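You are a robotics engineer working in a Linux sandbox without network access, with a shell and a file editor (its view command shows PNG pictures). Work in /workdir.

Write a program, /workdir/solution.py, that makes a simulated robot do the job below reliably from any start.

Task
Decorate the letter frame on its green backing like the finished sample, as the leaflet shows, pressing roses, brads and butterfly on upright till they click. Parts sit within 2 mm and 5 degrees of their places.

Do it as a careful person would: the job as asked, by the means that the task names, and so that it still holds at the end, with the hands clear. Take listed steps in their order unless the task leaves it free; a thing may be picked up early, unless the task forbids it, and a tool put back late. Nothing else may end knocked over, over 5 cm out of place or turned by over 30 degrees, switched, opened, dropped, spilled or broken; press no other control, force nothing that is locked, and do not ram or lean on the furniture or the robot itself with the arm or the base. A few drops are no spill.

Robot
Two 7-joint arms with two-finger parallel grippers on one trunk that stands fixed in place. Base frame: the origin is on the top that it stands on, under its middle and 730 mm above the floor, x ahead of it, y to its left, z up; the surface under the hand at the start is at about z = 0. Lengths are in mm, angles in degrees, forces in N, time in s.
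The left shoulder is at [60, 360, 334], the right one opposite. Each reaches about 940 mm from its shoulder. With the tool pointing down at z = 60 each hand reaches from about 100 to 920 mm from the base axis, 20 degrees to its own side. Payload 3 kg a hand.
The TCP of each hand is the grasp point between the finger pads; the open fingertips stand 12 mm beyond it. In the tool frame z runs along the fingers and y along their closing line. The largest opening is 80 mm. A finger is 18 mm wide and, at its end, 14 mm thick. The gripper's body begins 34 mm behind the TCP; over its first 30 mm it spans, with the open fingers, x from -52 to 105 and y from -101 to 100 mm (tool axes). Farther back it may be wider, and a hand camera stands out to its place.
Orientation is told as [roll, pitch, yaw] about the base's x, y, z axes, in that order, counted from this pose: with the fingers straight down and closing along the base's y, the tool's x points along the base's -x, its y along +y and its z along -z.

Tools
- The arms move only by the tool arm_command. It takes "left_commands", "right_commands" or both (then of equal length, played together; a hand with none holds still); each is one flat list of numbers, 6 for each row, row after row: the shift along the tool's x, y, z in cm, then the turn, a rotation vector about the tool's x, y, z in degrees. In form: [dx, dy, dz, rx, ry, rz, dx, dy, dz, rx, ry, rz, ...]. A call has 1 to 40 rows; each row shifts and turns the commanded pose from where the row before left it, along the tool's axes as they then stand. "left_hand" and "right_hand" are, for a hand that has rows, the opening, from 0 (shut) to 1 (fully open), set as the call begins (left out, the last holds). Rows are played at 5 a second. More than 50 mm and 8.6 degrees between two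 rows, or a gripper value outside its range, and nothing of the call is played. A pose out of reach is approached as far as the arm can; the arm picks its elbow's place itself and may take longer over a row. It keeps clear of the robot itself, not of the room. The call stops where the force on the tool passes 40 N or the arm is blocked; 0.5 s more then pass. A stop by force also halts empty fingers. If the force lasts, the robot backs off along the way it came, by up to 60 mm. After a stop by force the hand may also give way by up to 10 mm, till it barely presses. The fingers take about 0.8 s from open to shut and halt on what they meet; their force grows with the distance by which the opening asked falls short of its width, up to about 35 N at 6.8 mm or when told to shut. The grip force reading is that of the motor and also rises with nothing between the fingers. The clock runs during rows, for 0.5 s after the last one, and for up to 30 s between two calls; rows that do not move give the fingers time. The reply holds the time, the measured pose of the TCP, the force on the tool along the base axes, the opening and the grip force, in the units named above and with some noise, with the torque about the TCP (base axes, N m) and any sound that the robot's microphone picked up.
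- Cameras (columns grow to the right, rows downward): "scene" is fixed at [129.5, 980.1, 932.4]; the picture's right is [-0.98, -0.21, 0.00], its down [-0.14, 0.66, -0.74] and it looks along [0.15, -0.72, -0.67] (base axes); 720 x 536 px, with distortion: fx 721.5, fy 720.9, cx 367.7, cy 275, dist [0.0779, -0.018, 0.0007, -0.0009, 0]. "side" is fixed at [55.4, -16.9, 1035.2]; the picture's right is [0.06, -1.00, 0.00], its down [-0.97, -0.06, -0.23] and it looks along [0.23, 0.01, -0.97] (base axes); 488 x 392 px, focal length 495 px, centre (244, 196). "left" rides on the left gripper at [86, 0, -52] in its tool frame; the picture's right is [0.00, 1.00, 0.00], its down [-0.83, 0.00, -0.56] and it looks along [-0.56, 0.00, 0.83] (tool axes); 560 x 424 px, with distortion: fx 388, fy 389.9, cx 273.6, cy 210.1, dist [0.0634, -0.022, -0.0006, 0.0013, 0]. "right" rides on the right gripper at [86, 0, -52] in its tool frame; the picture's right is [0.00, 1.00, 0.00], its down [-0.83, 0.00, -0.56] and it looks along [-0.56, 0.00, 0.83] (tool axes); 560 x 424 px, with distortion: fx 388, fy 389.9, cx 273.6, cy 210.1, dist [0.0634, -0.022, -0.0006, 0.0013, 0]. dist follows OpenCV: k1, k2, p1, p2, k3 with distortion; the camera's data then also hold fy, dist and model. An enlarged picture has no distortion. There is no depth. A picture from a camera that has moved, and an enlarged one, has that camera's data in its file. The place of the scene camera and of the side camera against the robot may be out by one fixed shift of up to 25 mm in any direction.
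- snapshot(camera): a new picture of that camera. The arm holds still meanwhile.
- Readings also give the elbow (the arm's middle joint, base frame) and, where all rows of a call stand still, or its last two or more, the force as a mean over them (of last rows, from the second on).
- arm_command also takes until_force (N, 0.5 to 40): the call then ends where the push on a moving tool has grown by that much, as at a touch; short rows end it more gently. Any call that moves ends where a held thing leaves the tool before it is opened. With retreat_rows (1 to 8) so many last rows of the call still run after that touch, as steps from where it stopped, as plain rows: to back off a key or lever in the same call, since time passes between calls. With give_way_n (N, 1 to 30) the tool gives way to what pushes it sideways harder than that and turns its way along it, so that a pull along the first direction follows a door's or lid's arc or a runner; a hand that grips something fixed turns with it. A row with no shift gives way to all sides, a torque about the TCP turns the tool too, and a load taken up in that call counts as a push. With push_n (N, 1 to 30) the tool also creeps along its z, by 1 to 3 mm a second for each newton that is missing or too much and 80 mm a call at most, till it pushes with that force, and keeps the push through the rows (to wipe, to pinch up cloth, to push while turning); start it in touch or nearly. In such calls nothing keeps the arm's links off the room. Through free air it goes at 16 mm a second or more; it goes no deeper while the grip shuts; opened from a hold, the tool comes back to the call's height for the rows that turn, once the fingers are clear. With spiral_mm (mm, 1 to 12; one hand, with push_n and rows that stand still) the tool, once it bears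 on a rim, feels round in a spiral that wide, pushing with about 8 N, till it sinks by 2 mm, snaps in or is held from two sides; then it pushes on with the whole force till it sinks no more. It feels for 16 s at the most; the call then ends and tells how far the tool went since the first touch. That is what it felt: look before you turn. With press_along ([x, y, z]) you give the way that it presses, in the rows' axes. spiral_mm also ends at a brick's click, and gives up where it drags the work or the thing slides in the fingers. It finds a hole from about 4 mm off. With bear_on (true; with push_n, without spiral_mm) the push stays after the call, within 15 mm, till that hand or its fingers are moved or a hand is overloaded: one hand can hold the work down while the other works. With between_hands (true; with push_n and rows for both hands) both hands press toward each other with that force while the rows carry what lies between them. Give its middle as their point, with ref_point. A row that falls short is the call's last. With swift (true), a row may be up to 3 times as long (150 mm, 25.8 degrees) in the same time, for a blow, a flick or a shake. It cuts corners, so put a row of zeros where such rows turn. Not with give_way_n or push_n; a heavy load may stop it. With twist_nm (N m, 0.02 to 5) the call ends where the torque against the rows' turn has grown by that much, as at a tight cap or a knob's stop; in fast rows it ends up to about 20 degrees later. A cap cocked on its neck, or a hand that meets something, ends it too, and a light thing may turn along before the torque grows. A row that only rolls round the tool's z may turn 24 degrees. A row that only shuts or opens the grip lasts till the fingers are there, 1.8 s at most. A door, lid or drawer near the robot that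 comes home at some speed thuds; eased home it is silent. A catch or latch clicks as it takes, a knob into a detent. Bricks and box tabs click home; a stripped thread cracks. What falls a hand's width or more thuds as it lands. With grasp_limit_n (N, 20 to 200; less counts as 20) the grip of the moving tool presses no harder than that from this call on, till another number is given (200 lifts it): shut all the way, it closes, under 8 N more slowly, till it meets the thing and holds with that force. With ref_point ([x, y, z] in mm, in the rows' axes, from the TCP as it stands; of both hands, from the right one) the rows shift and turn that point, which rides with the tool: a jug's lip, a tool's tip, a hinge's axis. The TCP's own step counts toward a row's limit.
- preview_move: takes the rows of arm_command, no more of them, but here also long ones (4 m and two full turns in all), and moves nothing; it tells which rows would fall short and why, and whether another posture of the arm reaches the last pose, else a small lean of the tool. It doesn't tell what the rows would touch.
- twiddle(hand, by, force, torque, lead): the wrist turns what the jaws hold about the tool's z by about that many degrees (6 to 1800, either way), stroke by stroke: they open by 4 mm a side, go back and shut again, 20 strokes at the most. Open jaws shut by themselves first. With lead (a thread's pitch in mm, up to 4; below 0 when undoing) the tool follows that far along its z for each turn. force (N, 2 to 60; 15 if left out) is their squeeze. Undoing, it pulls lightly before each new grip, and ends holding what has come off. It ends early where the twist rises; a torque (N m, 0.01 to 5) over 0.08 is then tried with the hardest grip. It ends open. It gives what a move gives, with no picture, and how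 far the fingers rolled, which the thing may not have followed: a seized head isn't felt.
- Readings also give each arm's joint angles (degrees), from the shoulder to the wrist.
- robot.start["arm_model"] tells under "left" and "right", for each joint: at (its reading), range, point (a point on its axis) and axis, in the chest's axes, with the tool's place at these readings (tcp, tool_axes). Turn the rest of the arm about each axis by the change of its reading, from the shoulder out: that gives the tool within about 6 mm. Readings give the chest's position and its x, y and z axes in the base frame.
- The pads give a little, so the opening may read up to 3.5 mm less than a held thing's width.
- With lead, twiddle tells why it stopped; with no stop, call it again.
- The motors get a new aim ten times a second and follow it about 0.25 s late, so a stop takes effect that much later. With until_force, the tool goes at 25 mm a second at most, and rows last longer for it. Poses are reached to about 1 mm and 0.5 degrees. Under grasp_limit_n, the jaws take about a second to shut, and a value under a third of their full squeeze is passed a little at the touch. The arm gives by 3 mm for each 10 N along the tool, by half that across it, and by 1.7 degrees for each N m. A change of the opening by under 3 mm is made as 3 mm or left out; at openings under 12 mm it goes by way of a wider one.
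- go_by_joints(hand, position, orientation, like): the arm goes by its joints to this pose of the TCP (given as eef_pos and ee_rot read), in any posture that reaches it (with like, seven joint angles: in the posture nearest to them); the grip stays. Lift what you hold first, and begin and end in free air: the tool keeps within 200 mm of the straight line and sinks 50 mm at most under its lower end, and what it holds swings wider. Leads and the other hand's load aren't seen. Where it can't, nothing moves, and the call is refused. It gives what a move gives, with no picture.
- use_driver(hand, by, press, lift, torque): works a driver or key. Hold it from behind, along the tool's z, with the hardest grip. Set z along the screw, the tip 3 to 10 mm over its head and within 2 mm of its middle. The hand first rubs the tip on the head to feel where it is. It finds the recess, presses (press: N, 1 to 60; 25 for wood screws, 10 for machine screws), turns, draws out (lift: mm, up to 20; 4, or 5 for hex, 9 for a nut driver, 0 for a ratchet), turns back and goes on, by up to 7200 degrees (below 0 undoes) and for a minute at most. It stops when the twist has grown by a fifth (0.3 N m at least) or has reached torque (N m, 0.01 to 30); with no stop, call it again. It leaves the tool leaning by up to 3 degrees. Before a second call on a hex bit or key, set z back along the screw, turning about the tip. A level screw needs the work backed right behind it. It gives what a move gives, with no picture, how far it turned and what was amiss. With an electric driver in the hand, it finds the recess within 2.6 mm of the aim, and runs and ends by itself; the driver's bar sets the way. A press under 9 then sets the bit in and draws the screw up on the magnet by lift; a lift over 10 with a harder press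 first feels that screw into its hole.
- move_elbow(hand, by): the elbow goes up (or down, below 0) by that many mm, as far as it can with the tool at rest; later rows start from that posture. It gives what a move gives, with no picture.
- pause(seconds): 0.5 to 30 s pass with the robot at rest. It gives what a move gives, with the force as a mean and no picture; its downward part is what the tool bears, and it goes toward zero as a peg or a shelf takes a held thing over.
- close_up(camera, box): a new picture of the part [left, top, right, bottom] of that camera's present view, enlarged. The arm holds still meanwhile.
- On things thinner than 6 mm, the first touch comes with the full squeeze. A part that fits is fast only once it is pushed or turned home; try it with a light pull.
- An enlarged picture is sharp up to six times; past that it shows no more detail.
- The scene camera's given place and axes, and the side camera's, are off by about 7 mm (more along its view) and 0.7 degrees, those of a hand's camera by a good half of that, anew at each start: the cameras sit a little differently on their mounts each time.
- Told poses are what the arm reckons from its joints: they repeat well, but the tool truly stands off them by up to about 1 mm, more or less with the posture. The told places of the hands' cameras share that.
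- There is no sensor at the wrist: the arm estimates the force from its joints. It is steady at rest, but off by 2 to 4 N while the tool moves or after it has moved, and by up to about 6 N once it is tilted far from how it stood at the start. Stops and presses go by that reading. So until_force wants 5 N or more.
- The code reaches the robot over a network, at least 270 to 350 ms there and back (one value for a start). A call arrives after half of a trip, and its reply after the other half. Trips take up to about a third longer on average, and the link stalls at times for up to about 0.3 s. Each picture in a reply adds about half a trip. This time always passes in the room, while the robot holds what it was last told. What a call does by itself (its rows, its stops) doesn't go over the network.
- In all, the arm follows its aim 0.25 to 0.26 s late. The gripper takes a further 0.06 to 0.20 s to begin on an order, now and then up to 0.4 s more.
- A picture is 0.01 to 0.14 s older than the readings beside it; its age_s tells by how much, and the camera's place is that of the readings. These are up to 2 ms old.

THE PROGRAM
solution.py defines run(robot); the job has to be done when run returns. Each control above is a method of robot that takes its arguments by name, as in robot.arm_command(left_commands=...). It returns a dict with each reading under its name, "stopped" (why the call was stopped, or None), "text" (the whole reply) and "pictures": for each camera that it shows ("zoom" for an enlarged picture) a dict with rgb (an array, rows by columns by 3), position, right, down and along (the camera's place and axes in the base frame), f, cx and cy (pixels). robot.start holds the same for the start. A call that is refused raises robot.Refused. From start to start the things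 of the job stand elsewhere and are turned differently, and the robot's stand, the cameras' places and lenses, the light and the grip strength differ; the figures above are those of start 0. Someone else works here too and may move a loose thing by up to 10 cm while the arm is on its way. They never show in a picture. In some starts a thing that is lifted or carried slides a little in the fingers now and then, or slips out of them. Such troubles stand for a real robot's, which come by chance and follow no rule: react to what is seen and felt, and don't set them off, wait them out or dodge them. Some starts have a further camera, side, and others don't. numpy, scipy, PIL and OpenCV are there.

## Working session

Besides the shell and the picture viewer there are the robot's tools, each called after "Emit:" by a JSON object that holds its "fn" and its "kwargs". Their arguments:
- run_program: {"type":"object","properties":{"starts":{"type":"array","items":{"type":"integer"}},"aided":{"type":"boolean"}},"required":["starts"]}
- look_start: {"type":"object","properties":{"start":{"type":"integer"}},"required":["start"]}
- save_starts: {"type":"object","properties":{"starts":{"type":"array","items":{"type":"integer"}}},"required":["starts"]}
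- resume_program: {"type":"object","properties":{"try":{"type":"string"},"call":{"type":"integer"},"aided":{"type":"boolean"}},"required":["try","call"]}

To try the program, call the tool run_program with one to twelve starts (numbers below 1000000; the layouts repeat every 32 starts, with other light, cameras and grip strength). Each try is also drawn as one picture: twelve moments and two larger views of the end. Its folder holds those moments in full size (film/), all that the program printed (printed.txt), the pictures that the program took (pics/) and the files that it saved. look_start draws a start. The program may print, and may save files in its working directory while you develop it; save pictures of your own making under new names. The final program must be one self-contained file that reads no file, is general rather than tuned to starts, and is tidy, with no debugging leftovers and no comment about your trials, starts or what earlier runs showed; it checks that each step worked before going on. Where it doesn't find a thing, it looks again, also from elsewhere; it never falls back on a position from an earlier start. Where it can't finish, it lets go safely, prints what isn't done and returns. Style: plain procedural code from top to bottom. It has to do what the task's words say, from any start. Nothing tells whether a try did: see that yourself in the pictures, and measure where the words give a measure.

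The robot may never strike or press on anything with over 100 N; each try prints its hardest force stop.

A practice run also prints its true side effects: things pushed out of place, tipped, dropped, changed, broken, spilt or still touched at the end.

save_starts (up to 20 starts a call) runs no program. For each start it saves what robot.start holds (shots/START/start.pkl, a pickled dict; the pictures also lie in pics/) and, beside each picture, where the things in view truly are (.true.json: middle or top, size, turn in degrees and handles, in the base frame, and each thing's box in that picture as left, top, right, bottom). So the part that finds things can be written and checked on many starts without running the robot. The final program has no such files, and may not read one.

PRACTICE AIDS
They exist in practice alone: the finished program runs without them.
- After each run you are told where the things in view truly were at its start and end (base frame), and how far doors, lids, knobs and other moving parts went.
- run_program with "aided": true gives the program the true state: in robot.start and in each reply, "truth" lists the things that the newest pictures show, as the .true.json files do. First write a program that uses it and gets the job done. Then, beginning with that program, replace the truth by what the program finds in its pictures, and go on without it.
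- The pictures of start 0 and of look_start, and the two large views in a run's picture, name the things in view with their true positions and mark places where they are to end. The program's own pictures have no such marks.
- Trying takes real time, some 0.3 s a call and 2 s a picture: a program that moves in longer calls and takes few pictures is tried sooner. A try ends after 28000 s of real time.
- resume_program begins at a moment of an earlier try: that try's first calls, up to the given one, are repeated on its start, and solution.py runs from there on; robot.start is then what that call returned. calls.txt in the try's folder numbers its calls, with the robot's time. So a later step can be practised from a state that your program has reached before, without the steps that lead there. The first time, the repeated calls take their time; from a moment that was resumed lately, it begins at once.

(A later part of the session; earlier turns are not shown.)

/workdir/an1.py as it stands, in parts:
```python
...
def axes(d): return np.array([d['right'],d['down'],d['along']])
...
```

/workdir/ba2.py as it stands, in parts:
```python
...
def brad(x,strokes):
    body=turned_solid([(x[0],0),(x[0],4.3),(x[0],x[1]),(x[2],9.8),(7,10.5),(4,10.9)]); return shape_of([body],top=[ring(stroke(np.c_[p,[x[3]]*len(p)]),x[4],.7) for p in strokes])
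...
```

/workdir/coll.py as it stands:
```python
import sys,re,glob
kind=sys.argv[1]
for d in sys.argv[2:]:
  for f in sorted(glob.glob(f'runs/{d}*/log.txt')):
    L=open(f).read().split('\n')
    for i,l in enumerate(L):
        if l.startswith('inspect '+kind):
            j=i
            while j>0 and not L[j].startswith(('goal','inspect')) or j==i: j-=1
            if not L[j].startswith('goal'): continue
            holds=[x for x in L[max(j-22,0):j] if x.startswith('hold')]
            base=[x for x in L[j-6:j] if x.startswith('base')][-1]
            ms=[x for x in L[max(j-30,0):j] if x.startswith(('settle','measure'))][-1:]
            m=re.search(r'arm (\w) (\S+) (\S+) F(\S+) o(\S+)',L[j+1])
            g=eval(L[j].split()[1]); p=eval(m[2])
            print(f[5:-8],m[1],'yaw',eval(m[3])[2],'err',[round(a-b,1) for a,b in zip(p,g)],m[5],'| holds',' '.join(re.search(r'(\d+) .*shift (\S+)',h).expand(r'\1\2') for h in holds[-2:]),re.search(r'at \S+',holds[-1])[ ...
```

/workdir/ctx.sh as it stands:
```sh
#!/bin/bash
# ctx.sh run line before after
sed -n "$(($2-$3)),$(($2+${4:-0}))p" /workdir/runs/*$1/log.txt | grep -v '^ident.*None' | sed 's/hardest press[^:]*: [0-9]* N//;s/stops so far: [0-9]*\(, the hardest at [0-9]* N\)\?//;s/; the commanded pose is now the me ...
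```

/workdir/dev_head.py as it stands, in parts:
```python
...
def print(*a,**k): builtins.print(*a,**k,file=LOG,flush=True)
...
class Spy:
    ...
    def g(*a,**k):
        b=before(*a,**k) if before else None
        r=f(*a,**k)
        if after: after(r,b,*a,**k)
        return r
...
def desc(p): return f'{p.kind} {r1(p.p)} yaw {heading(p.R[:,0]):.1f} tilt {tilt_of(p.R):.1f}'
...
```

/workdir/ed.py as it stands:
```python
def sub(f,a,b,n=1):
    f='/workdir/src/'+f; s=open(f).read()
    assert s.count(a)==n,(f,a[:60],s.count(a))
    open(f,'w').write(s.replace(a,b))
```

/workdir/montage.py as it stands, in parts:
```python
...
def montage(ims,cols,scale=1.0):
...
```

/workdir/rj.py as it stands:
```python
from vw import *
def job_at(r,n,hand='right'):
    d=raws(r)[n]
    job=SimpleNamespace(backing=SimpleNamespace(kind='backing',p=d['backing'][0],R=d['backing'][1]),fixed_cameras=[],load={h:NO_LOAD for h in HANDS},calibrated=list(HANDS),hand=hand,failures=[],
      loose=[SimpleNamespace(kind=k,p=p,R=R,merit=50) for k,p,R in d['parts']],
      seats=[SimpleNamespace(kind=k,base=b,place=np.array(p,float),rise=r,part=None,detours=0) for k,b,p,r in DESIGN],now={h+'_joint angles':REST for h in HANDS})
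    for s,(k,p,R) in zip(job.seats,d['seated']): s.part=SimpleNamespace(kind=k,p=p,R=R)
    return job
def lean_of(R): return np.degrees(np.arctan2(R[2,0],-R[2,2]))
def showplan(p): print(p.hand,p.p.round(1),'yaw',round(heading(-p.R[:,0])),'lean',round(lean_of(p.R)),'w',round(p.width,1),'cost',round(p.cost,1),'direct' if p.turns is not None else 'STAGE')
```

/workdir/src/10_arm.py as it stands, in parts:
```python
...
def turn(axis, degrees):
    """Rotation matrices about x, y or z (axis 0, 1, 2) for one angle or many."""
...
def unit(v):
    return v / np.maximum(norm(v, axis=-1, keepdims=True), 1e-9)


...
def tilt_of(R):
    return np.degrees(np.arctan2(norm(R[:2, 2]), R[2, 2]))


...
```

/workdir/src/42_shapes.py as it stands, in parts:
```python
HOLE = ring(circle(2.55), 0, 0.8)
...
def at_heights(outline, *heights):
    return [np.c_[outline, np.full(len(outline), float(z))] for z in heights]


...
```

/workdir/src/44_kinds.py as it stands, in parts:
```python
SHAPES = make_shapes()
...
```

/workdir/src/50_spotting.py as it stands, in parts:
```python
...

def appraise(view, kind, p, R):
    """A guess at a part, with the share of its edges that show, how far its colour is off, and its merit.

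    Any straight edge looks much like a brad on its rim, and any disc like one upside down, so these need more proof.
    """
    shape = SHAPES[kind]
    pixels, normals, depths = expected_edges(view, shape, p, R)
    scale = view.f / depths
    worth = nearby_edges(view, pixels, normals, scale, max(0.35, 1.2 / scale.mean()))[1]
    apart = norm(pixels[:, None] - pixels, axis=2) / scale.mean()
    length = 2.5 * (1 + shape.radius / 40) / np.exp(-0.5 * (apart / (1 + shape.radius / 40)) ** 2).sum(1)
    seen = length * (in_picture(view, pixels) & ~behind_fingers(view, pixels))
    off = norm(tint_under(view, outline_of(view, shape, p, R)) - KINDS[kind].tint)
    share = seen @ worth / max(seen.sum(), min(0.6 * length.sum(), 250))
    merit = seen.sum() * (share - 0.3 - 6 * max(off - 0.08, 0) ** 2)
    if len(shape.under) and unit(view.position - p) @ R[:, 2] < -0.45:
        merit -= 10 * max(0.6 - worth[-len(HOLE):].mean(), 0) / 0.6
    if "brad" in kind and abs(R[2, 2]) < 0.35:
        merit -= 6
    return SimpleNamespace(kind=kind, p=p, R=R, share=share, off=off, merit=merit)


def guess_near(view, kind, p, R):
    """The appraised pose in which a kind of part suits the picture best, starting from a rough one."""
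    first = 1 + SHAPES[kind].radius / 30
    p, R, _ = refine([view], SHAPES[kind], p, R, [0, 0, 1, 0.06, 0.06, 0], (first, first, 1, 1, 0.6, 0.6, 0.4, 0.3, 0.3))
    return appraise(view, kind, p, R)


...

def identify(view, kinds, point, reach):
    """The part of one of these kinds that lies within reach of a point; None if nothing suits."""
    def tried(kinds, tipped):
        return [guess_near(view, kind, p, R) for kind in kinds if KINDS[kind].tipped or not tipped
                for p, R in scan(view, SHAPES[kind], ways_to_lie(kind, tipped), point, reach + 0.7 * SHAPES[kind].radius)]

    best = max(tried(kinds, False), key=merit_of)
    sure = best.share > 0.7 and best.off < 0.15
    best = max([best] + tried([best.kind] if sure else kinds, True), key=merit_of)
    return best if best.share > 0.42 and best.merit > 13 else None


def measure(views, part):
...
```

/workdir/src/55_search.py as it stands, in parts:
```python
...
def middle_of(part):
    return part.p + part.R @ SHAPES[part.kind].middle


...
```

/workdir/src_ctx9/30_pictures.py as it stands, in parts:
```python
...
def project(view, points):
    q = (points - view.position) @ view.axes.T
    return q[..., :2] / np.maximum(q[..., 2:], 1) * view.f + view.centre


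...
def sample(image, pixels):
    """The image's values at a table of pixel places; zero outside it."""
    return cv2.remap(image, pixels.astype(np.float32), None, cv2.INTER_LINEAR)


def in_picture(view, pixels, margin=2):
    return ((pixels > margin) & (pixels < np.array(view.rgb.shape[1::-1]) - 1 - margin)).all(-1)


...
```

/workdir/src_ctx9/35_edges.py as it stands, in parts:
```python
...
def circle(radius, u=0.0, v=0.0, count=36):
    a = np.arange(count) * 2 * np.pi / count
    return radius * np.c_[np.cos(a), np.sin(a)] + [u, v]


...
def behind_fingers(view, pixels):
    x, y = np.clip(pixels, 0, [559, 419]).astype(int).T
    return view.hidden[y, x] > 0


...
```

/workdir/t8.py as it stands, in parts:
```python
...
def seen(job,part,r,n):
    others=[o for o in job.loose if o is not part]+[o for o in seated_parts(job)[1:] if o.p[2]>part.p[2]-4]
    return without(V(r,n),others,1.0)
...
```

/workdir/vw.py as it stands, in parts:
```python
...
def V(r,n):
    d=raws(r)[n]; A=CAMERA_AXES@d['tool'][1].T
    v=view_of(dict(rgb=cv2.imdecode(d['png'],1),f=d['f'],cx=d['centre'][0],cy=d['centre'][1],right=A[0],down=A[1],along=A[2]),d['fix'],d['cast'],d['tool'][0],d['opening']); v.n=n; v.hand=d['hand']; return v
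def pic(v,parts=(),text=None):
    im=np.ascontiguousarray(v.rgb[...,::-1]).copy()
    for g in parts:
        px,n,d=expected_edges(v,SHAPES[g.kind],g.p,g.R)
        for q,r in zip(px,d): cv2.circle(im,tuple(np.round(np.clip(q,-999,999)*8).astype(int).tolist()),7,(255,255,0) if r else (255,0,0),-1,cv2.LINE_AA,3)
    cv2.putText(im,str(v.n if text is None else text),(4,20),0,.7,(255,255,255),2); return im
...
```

```bash
cd /workdir && python3 coll.py collar 032 | cut -c1-200; grep -n "passed\|40 N" runs/032_start131/log.txt | head -3 | cut -c1-400; W=150 ./ctx.sh 032_start131 277 7 0;  W=150 ./ctx.sh 032_start151 488 7 0; W=150 ./ctx.sh 032_start149 460 16 0
```

```text
032_start130 l yaw 1.5 err [0.3, 0.0, 9.9] 46.2/0.5 | holds 101[0.02,0.04,0.28] 104[-0.0,0.03,0.09] at [0.4,2.6,14.5] | z 5.8 | [350.82,-104.96,13.97] -89.68 | s0.65 [1.7,3.0,0.4]
032_start131 l yaw -34.3 err [0.3, 0.5, 9.8] 47.8/0.3 | holds 95[0.05,-0.15,0.24] 98[0.03,0.03,0.03] at [-0.7,-2.6,14.3] | z 5.9 | [351.3,-4.39,14.0] -89.82 | s0.79 [0.8,0.4,0.0]
032_start131 r yaw 73.3 err [0.4, -0.1, 9.6] 47.8/0.7 | holds 104[0.02,0.06,-0.02] 107[0.02,0.02,0.05] at [0.1,2.6,14.0] | z 6.0 | [351.25,-3.81,14.07] -89.96 | s0.79 [0.4,0.7,0.1]
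032_start139 l yaw -34.1 err [-0.5, -0.2, 9.8] 48.3/0.1 | holds 92[0.04,-0.06,-0.06] 95[0.02,-0.03,0.01] at [0.4,-2.6,13.7] | z 5.7 | [350.05,-105.32,14.01] -89.78 | s0.84 [0.3,0.3,1.0]
032_start139 l yaw -70.2 err [-0.4, 0.0, 9.9] 48.5/0.6 | holds 101[0.03,0.1,0.09] 104[0.02,-0.0,0.01] at [-0.3,2.6,13.9] | z 5.8 | [350.02,-105.3,14.09] -89.8 | s0.83 [0.3,1.4,0.6]
032_start149 l yaw 1.7 err [-0.3, -0.6, 9.7] 48.3/0.4 | holds 85[0.02,0.15,0.25] 88[-0.01,0.0,0.04] at [0.9,2.7,13.9] | z 5.9 | [350.34,94.72,14.0] -89.57 | s0.78 [0.6,0.2,0.1]
032_start149 r yaw 73.1 err [0.1, -0.2, 9.8] 48.3/0.6 | holds 94[0.05,0.17,0.39] 97[0.01,0.01,0.12] at [0.3,2.6,14.5] | z 5.9 | [350.44,95.14,13.98] -89.92 | s0.83 [0.5,0.6,0.3]
032_start151 l yaw -34.8 err [0.4, 0.0, 9.8] 43.1/1.9 | holds 131[0.04,0.19,0.24] 134[0.02,-0.02,0.05] at [0.5,-2.4,14.4] | z 5.9 | [351.06,-54.44,14.02] -89.9 | s0.61 [1.0,2.4,0.5]
032_start156 l yaw -34.1 err [-0.4, -0.1, 10.0] 47.9/0.3 | holds 94[0.03,-0.07,0.22] 97[0.04,-0.03,0.09] at [0.0,-2.6,14.6] | z 5.9 | [351.27,-4.91,14.06] -89.75 | s0.80 [0.5,1.3,0.7]
032_start156 l yaw -106.3 err [-0.5, -0.1, 9.8] 47.9/0.4 | holds 103[0.07,-0.07,0.35] 106[0.04,0.02,0.03] at [-0.3,-2.5,14.5] | z 5.9 | [351.2,-4.97,14.03] -89.86 | s0.81 [0.1,0.5,0.1]
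032_start159 l yaw -34.3 err [-0.1, -0.3, 9.8] 46.2/0.4 | holds 88[0.03,0.02,0.44] 91[0.03,-0.01,0.08] at [0.1,-2.4,14.5] | z 6.1 | [352.2,-105.57,14.05] -89.73 | s0.60 [0.5,0.5,0.1]
032_start159 l yaw -70.5 err [-0.5, -0.1, 9.9] 48.0/1.1 | holds 97[0.02,0.13,0.15] 100[-0.0,0.05,0.05] at [-0.3,2.6,14.6] | z 6.0 | [352.07,-105.58,14.07] -89.78 | s0.83 [0.3,0.5,0.3]
032_start49 l yaw -34.3 err [0.3, 0.0, 9.4] 48.2/0.8 | holds 86[0.01,-0.14,0.09] 89[0.0,0.01,0.07] at [-0.2,-2.6,13.9] | z 5.8 | [349.67,-54.3,14.02] -89.67 | s0.81 [0.2,0.4,0.1]
032_start49 l yaw -70.4 err [-0.1, 0.3, 10.4] 48.2/0.9 | holds 96[0.02,-0.08,0.32] 99[-0.0,0.03,-0.03] at [0.2,2.7,17.1] | z 0.3 | [349.5,-54.03,14.03] -89.63 | s0.80 [0.6,1.1,0.3]
032_start71 r yaw 1.3 err [-0.3, 0.4, 9.4] 48.1/0.9 | holds 93[0.04,0.1,0.47] 96[0.03,0.02,0.05] at [-0.1,2.6,14.2] | z 5.9 | [350.75,95.54,14.02] -89.82 | s0.83 [0.6,0.4,0.1]
032_start71 l yaw -106.6 err [0.0, -0.1, 9.8] 48.2/0.6 | holds 102[0.02,-0.14,-0.02] 105[0.01,-0.02,0.05] at [0.4,-2.6,14.1] | z 5.9 | [350.54,95.56,14.09] -89.8 | s0.80 [0.4,0.5,0.3]
032_start88 r yaw 1.8 err [-0.3, 0.2, 10.0] 48.1/0.8 | holds 101[0.06,0.13,0.23] 104[0.04,0.02,0.06] at [-0.1,2.6,14.0] | z 6.1 | [350.37,-5.08,14.02] -89.88 | s0.74 [0.9,1.4,0.6]
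032_start88 l yaw -70.7 err [0.1, -0.3, 10.1] 47.8/0.4 | holds 110[0.05,0.12,0.4] 113[0.03,-0.0,0.03] at [-0.5,2.6,14.2] | z 5.8 | [350.22,-4.86,14.04] -90.08 | s0.80 [0.8,1.5,0.5]
485:  [419] t711.0 arm r [204.8,15.7,25.7] [0.0,0.1,59.4] F[-1.1,-0.9,0.7] o23.3/0.0  {'until_force': 8.0, 'right_hand': 0.29} head pan, tilt: [7.6, 64.2] stops so far: 1, the hardest at 40 N stopped in row 11 (right hand): the force on the tool passed its limit at 40 N (the readings are from after the stop); the commanded pose is now the measured one STOP
486:  [420] t712.3 arm r [204.8,15.7,22.6] [0.0,0.1,59.4] F[-1.4,-0.9,1.3] o23.3/0.1  {'until_force': 8.0, 'right_hand': 0.29} head pan, tilt: [7.6, 64.2] stops so far: 1, the hardest at 40 N 
487:  [421] t714.7 arm r [204.9,15.8,22.6] [0.0,0.1,59.4] F[-1.3,-0.8,1.6] o12.3/42.8  {'grasp_limit_n': 40, 'right_hand': 0.0} head pan, tilt: [7.6, 64.2] stops so far: 1, the hardest at 40 N 
base [88] frame [350.93,-4.39,14.01] -89.72 moved [0.13,0.33,-0] s0.94
 [244] t425.0 arm l [392.2,-62.5,81.1] [-0.1,0.4,-34.1] F[0.8,0.2,-0.7] o48.0/0.9 
base [88, 89] frame [350.95,-4.3,14.01] -89.75 moved [0.02,0.09,0] s0.94
hold 90 collar shift [0.03,-0.01,0.03] turn [-0,-0.2,-0] s0.77 at [0.1,-2.6,14.3] axis [0.01,-0.004,-1]
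goal [392.9,-62.1,36.1]
 [247] t429.2 arm l [392.2,-62.8,45.6] [-0.1,0.4,-34.1] F[0.9,-0.6,-0.1] o48.0/0.1 
hold 91 collar shift [0.21,-0.07,-4.29] turn [7.1,0.8,-1.1] s0.79 at [0.4,-3.2,10] axis [-0.003,0.121,-0.993]
Setback: the collar has missed its peg
--
base [141] frame [351.14,-54.29,14.02] -89.86 moved [0.08,0.16,0] s0.84
 [426] t733.3 arm l [327.7,5,81.4] [-0.2,0.6,-106.3] F[-0.6,-0.5,0.1] o48.0/0.4 
base [141, 142] frame [351.08,-54.28,14.03] -89.88 moved [-0.06,0.01,0.01] s0.85
hold 143 collar shift [0.03,-0.04,0.02] turn [-0.1,-0.2,-0] s0.74 at [-0.3,-2.6,14.1] axis [0.015,-0.007,-1]
goal [327.5,5,36.5]
 [429] t737.6 arm l [327.6,4.8,46] [-0.2,0.6,-106.3] F[-1.9,-0.3,1.5] o48.0/0.1 
hold 144 collar shift [0.05,0.13,9.83] turn [0.3,-0.4,-0.1] s0.67 at [-0.2,-2.5,23.9] axis [0.022,-0.001,-1]
Setback: the collar has missed its peg
--
 [386] t628.0 arm r [159.5,125.9,145.5] [0.2,0,136.7] F[-0.5,-0.6,0.5] o16.8/33.7 
 [387] t630.2 go_ r [192.5,105.5,136.9] [3,-0.4,178.3] F[-0.7,0.4,0.6] o16.8/34.0 [11,21,61,137,-31,40,-82] 
 [388] t632.5 go_ r [231.2,89.5,144.9] [1.9,-2.1,-140.9] F[-1.1,-0.2,-0.4] o16.8/33.8 [14,14,54,138,-20,37,-135] 
 [389] t634.7 go_ r [272.6,76.7,169.1] [0.1,0.2,-101.1] F[0.5,0.2,0.5] o16.8/34.1 [18,7,46,140,-9,35,-189] 
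 [390] t635.7 arm r [272.5,76.8,168.9] [0.1,0.2,-101.2] F[0.4,-0.1,0.7] o16.8/34.3 
base [134] frame [350.37,95.66,13.97] -89.68 moved [-0.35,-0.02,-0.06] s0.82
 [392] t637.7 arm r [275.3,91.3,83.4] [0.1,0.3,-101.2] F[-0.3,0.2,0.3] o16.8/34.0 
base [134, 135] frame [350.46,95.56,13.98] -89.71 moved [0.1,-0.1,0.01] s0.81
hold 136 steel brad shift [0.02,-0.03,-0] turn [-0,-0.2,-0] s0.86 at [-0.1,-0.1,16.3] axis [0.009,0.001,-1]
goal [275.3,91.6,38.7]
 [395] t642.3 arm r [275.2,92.6,39.5] [0.1,0.3,-101.2] F[-0.7,-1,4.7] o16.8/33.6 TOUCH
 [396] t643.9 arm r [275.1,92.2,39.4] [0.1,0.7,-101.2] F[-0.4,-0.1,1.1] o22.8/0.1 
 [397] t645.7 arm r [275,91,88.8] [0.1,0.7,-101.2] F[0.3,-1.4,0.2] o22.8/0.0 
 [399] t647.5 arm r [272,76.8,145.8] [0.1,0.8,-101.2] F[-0.1,-0.5,0.9] o22.8/0.2 
measure [137, 138] steel brad [275.9,93.6,25.6] yaw -89.1 tilt 0.6 s0.82 moved [0.45,1.5,2.85] [-0.2,0.4,0.7]
inspect steel brad [275.8,93.5,25.3] yaw -89.0 tilt 0.5 s0.81 [2.4,3.4,0.7] 
Setback: the steel brad does not sit on its pegs
--
```

```bash
cd /workdir && rm -rf src_ctx10 && cp -r src src_ctx10 && cat ed.py && cat > e1.py <<'E'
from ed import sub
sub('50_spotting.py','''def identify(view, kinds, point, reach):''','''def face_of_brad(view, brad):
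    """A tipped brad's outline is much the same from both ends, so its letter or its hole has to tell which way it faces."""
    shape, middle = SHAPES[brad.kind], middle_of(brad)
    guesses = [brad]
    for flip in (0, 180):
        turns = [brad.R @ turn(0, flip) @ turn(2, spin) for spin in range(0, 360, 15)]
        rough = sorted((appraise(view, brad.kind, middle - R @ shape.middle, R) for R in turns), key=merit_of)
        guesses += [guess_near(view, brad.kind, guess.p, guess.R) for guess in rough[-3:]]
    return max(guesses, key=merit_of)


def identify(view, kinds, point, reach):''')
sub('50_spotting.py','''    return best if best.share > 0.42''','''    if "brad" in best.kind and tilt_of(best.R) > 45:
        best = face_of_brad(view, best)
    return best if best.share > 0.42''')
E
python3 e1.py && cat > t14.py <<'E'
from rj import *
r='032_start156'; ims=[]
for n,pt in ((14,(160,-24,0)),(131,(158,-25,0)),(132,(157,-25,0)),(136,(217,144,6)),(137,(214,146,6)),(143,(212,153,6)),(144,(212,155,6)),(148,(291,130,6)),(149,(298,128,6)),(153,(275,145,6)),(158,(276,159,6)),(163,(276,160,6)),(166,(271,161,6)),(167,(273,162,6)),(170,(270,161,6))):
    v=V(r,n); g=identify(v,['brass brad'],np.array(pt,float),8)
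    if not g: print(n,None); continue
    m=middle_of(g); R=g.R@turn(0,180); alt=max((appraise(v,g.kind,m-R@turn(2,s)@SHAPES[g.kind].middle,R@turn(2,s)) for s in range(0,360,15)),key=merit_of); alt=guess_near(v,g.kind,alt.p,alt.R)
    print(n,desc(g),g.R[:,2].round(2),'alt',round(alt.merit))
    c=project(v,m).astype(int); k=int(v.f/((m-v.position)@v.axes[2])*16); im=pic(v,[g]); ims.append(cv2.resize(im[max(c[1]-k,0):c[1]+k,max(c[0]-k,0):c[0]+k],(200,200)))
cv2.imwrite('v/a.png',montage(ims,8,1))
E
python3 t14.py
```

```text
def sub(f,a,b,n=1):
    f='/workdir/src/'+f; s=open(f).read()
    assert s.count(a)==n,(f,a[:60],s.count(a))
    open(f,'w').write(s.replace(a,b))
14 brass brad [162.9 -24.7   8.7] yaw 95.3 tilt 90.0 m39 s0.86 o0.02 [-1.  -0.1 -0. ] alt 23
131 brass brad [151.9 -25.4   8.8] yaw 95.0 tilt 89.0 m31 s0.84 o0.17 [1.   0.09 0.02] alt 25
132 brass brad [162.  -24.3   8.9] yaw -84.7 tilt 90.3 m35 s0.95 o0.03 [-1.   -0.09 -0.01] alt 27
136 brass brad [209.4 146.6  14.9] yaw 86.8 tilt 88.5 m28 s0.84 o0.20 [ 0.99 -0.1   0.03] alt 22
137 brass brad [218.8 146.   15.5] yaw -97.4 tilt 90.7 m35 s0.91 o0.17 [-0.99  0.12 -0.01] alt 21
143 brass brad [212.2 155.1  17.9] yaw 31.4 tilt 178.9 m43 s0.90 o0.04 [ 0.   -0.02 -1.  ] alt 32
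144 brass brad [212.2 154.8  17.4] yaw -179.2 tilt 171.8 m30 s0.96 o0.28 [-0.11  0.08 -0.99] alt 13
148 brass brad [302.  128.   15.1] yaw 91.6 tilt 87.7 m36 s0.94 o0.19 [-1.   -0.02  0.04] alt 32
149 brass brad [302.1 128.2  15.7] yaw 89.9 tilt 90.7 m14 s0.93 o0.34 [-1.   -0.02 -0.01] alt 1
153 brass brad [278.5 146.7  14.6] yaw 90.3 tilt 83.9 m38 s0.93 o0.19 [-0.99  0.06  0.11] alt 33
158 brass brad [278.  158.6  14.8] yaw 93.5 tilt 83.9 m39 s0.94 o0.18 [-0.99 -0.01  0.11] alt 34
163 brass brad [267.5 161.2  15.4] yaw 91.2 tilt 91.6 m32 s0.83 o0.20 [ 1.    0.03 -0.03] alt 23
166 brass brad [278.  161.8  14.7] yaw -87.3 tilt 89.2 m25 s0.87 o0.06 [-1.   -0.05  0.01] alt 23
167 brass brad [277.5 161.6  14.6] yaw 102.3 tilt 86.3 m33 s0.87 o0.19 [-1.   -0.07  0.07] alt 31
170 brass brad [278.4 160.8  14.7] yaw 93.0 tilt 90.0 m22 s0.84 o0.12 [-1.   -0.05 -0.  ] alt 19
```

View /workdir/v/a.png

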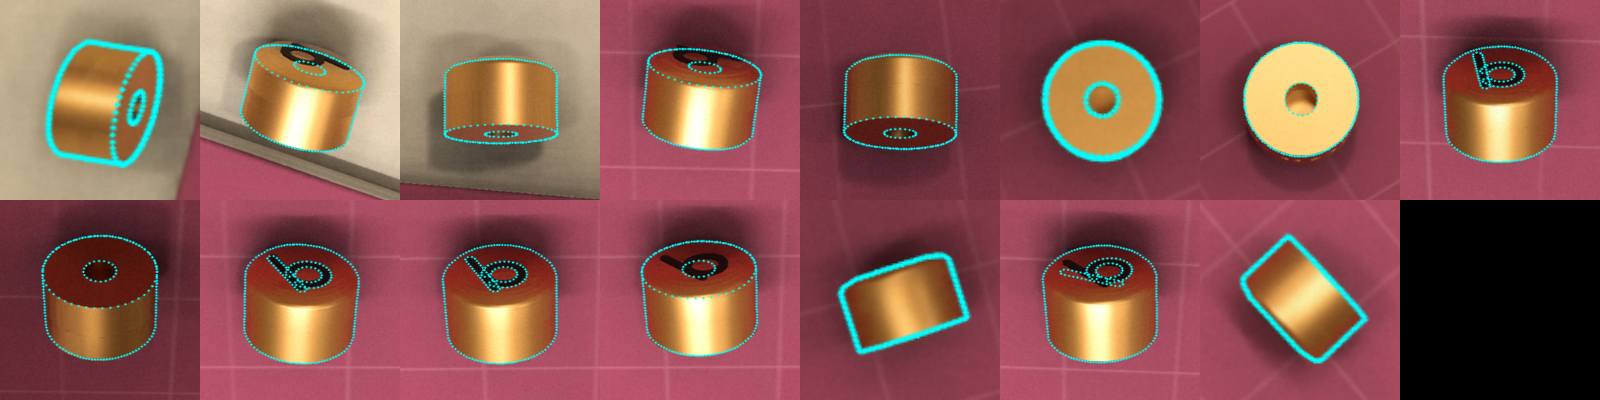

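```bash
cd /workdir && cat > e2.py <<'E'
from ed import sub
sub('50_spotting.py','''def appraise(view, kind, p, R):''','''def ink_on_underside(view, p, R):
    """How much of the ring round a brad's hole, which should be plain, is much darker than the rest."""
    places = np.concatenate([at_heights(circle(radius, count=24), 0)[0] for radius in (3.8, 5, 6.2, 7.4)]) @ R.T + p
    pixels = project(view, places)
    tones = sample(view.tones[..., 0], pixels[None])[0][in_picture(view, pixels) & ~behind_fingers(view, pixels)]
    return np.mean(tones < np.median(tones) - 0.4) if len(tones) else 0.0


def appraise(view, kind, p, R):''')
sub('50_spotting.py','''    merit = seen.sum() * (share - 0.3 - 6 * max(off - 0.08, 0) ** 2)
    if len(shape.under) and unit(view.position - p) @ R[:, 2] < -0.45:
        merit -= 10 * max(0.6 - worth[-len(HOLE):].mean(), 0) / 0.6
    if "brad" in kind and abs(R[2, 2]) < 0.35:
        merit -= 6
''','''    facing, on_rim = unit(view.position - p) @ R[:, 2], "brad" in kind and abs(R[2, 2]) < 0.35
    merit = seen.sum() * (share - 0.3 - 6 * max(off - (0.15 if on_rim else 0.08), 0) ** 2) - 6 * on_rim
    if len(shape.under) and facing < -0.45:
        merit -= 10 * max(0.6 - worth[-len(HOLE):].mean(), 0) / 0.6
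    if "brad" in kind and facing < -0.15:
        merit -= 120 * ink_on_underside(view, p, R)
''')
E
python3 e2.py; python3 t14.py; grep -n "def behind_fingers" -A4 src/*.py
```

```text
14 brass brad [162.9 -24.7   8.7] yaw 95.3 tilt 90.0 m39 s0.86 o0.02 [-1.  -0.1 -0. ] alt 23
131 brass brad [159.9 -24.8   0.2] yaw 10.7 tilt 17.2 m16 s0.55 o0.19 [-0.29  0.06  0.96] alt 11
132 brass brad [162.  -24.3   8.9] yaw -84.7 tilt 90.3 m35 s0.95 o0.03 [-1.   -0.09 -0.01] alt 27
136 brass brad [219.2 145.5  15. ] yaw -97.6 tilt 90.4 m29 s0.89 o0.20 [-0.99  0.11 -0.01] alt 8
137 brass brad [218.8 146.   15.5] yaw 83.2 tilt 90.7 m38 s0.91 o0.17 [-0.99  0.12 -0.01] alt 25
143 brass brad [212.2 155.1  17.9] yaw 31.4 tilt 178.9 m43 s0.90 o0.04 [ 0.   -0.02 -1.  ] alt 32
144 brass brad [212.2 154.8  17.4] yaw -179.2 tilt 171.8 m30 s0.96 o0.28 [-0.11  0.08 -0.99] alt 13
148 brass brad [299.  127.8   6.2] yaw -99.1 tilt 2.7 m19 s0.60 o0.20 [0.04 0.03 1.  ] alt 14
149 brass brad [302.1 128.2  15.7] yaw 89.9 tilt 90.7 m31 s0.93 o0.34 [-1.   -0.02 -0.01] alt 16
153 brass brad [275.4 147.2   6.2] yaw -105.5 tilt 5.5 m22 s0.62 o0.19 [ 0.09 -0.04  1.  ] alt 17
158 brass brad [275.1 158.5   6.2] yaw -104.2 tilt 4.1 m20 s0.60 o0.19 [0.07 0.01 1.  ] alt 17
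163 brass brad [275.3 161.    6.1] yaw 6.9 tilt 10.7 m14 s0.54 o0.21 [-0.18  0.05  0.98] alt -8
166 brass brad [278.  161.8  14.7] yaw -87.3 tilt 89.2 m25 s0.87 o0.06 [-1.   -0.05  0.01] alt 23
167 brass brad [275.5 160.9   6.1] yaw 11.7 tilt 11.9 m14 s0.53 o0.19 [-0.2   0.06  0.98] alt 5
170 brass brad [278.4 160.8  14.7] yaw 93.0 tilt 90.0 m23 s0.84 o0.12 [-1.   -0.05 -0.  ] alt 20
src/35_edges.py:60:def behind_fingers(view, pixels):
src/35_edges.py-61-    x, y = np.clip(pixels, 0, [559, 419]).astype(int).T
src/35_edges.py-62-    return view.hidden[y, x] > 0
src/35_edges.py-63-
src/35_edges.py-64-
```

```bash
cd /workdir && cat > e3.py <<'E'
from ed import sub
sub('50_spotting.py','''    best = max([best] + tried([best.kind] if sure else kinds, True), key=merit_of)
    if "brad" in best.kind and tilt_of(best.R) > 45:
        best = face_of_brad(view, best)
''','''    tipped = tried([best.kind] if sure else kinds, True)
    brads = [guess for guess in tipped if "brad" in guess.kind and tilt_of(guess.R) > 45 and guess.share > 0.6 and guess.off < 0.4]
    tipped += [face_of_brad(view, brad) for brad in sorted(brads, key=lambda brad: brad.off - brad.share)[:2]]
    best = max([best] + tipped, key=merit_of)
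''')
E
python3 e3.py; time python3 t14.py
```

```text
14 brass brad [162.9 -24.7   8.7] yaw 95.3 tilt 90.0 m39 s0.86 o0.02 [-1.  -0.1 -0. ] alt 23
131 brass brad [161.7 -24.7   9.1] yaw 98.3 tilt 91.3 m28 s0.86 o0.17 [-1.   -0.07 -0.02] alt 8
132 brass brad [162.  -24.3   8.9] yaw 95.2 tilt 90.3 m35 s0.95 o0.03 [-1.   -0.09 -0.01] alt 28
136 brass brad [219.2 145.5  15. ] yaw -97.6 tilt 90.4 m29 s0.89 o0.20 [-0.99  0.11 -0.01] alt 8
137 brass brad [218.8 146.   15.5] yaw -97.4 tilt 90.7 m38 s0.91 o0.17 [-0.99  0.12 -0.01] alt 24
143 brass brad [212.2 155.1  17.9] yaw 31.4 tilt 178.9 m43 s0.90 o0.04 [ 0.   -0.02 -1.  ] alt 32
144 brass brad [212.2 154.8  17.4] yaw 30.5 tilt 171.6 m30 s0.96 o0.28 [-0.12  0.08 -0.99] alt 12
148 brass brad [302.  128.   15.1] yaw 91.6 tilt 87.7 m41 s0.94 o0.19 [-1.   -0.02  0.04] alt 17
149 brass brad [302.1 128.2  15.7] yaw 89.9 tilt 90.7 m31 s0.93 o0.34 [-1.   -0.02 -0.01] alt 16
153 brass brad [278.5 146.7  14.6] yaw 90.3 tilt 83.9 m42 s0.93 o0.19 [-0.99  0.06  0.11] alt 14
158 brass brad [278.  158.6  14.8] yaw 93.5 tilt 83.9 m43 s0.94 o0.18 [-0.99 -0.01  0.11] alt 18
163 brass brad [277.7 161.6  14.4] yaw -112.3 tilt 85.5 m33 s0.83 o0.20 [-1.   -0.04  0.08] alt 6
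166 brass brad [278.  161.8  14.7] yaw -87.3 tilt 89.2 m25 s0.87 o0.06 [-1.   -0.05  0.01] alt 23
167 brass brad [277.4 161.5  14.9] yaw 96.4 tilt 87.1 m40 s0.91 o0.19 [-1.   -0.05  0.05] alt 8
170 brass brad [278.4 160.8  14.7] yaw 93.0 tilt 90.0 m23 s0.84 o0.12 [-1.   -0.05 -0.  ] alt 20
real	0m10.586s
user	0m10.669s
sys	0m0.104s
```

```bash
cd /workdir && wc -l src/*
```

```text
    13 src/00_head.py
   189 src/10_arm.py
   234 src/20_motion.py
    92 src/30_pictures.py
   125 src/35_edges.py
    59 src/40_tables.py
    92 src/42_shapes.py
    61 src/44_kinds.py
    75 src/45_fitting.py
   177 src/50_spotting.py
   246 src/55_search.py
   184 src/60_planning.py
   217 src/70_handling.py
   126 src/80_seating.py
   140 src/90_run.py
  2030 total
```

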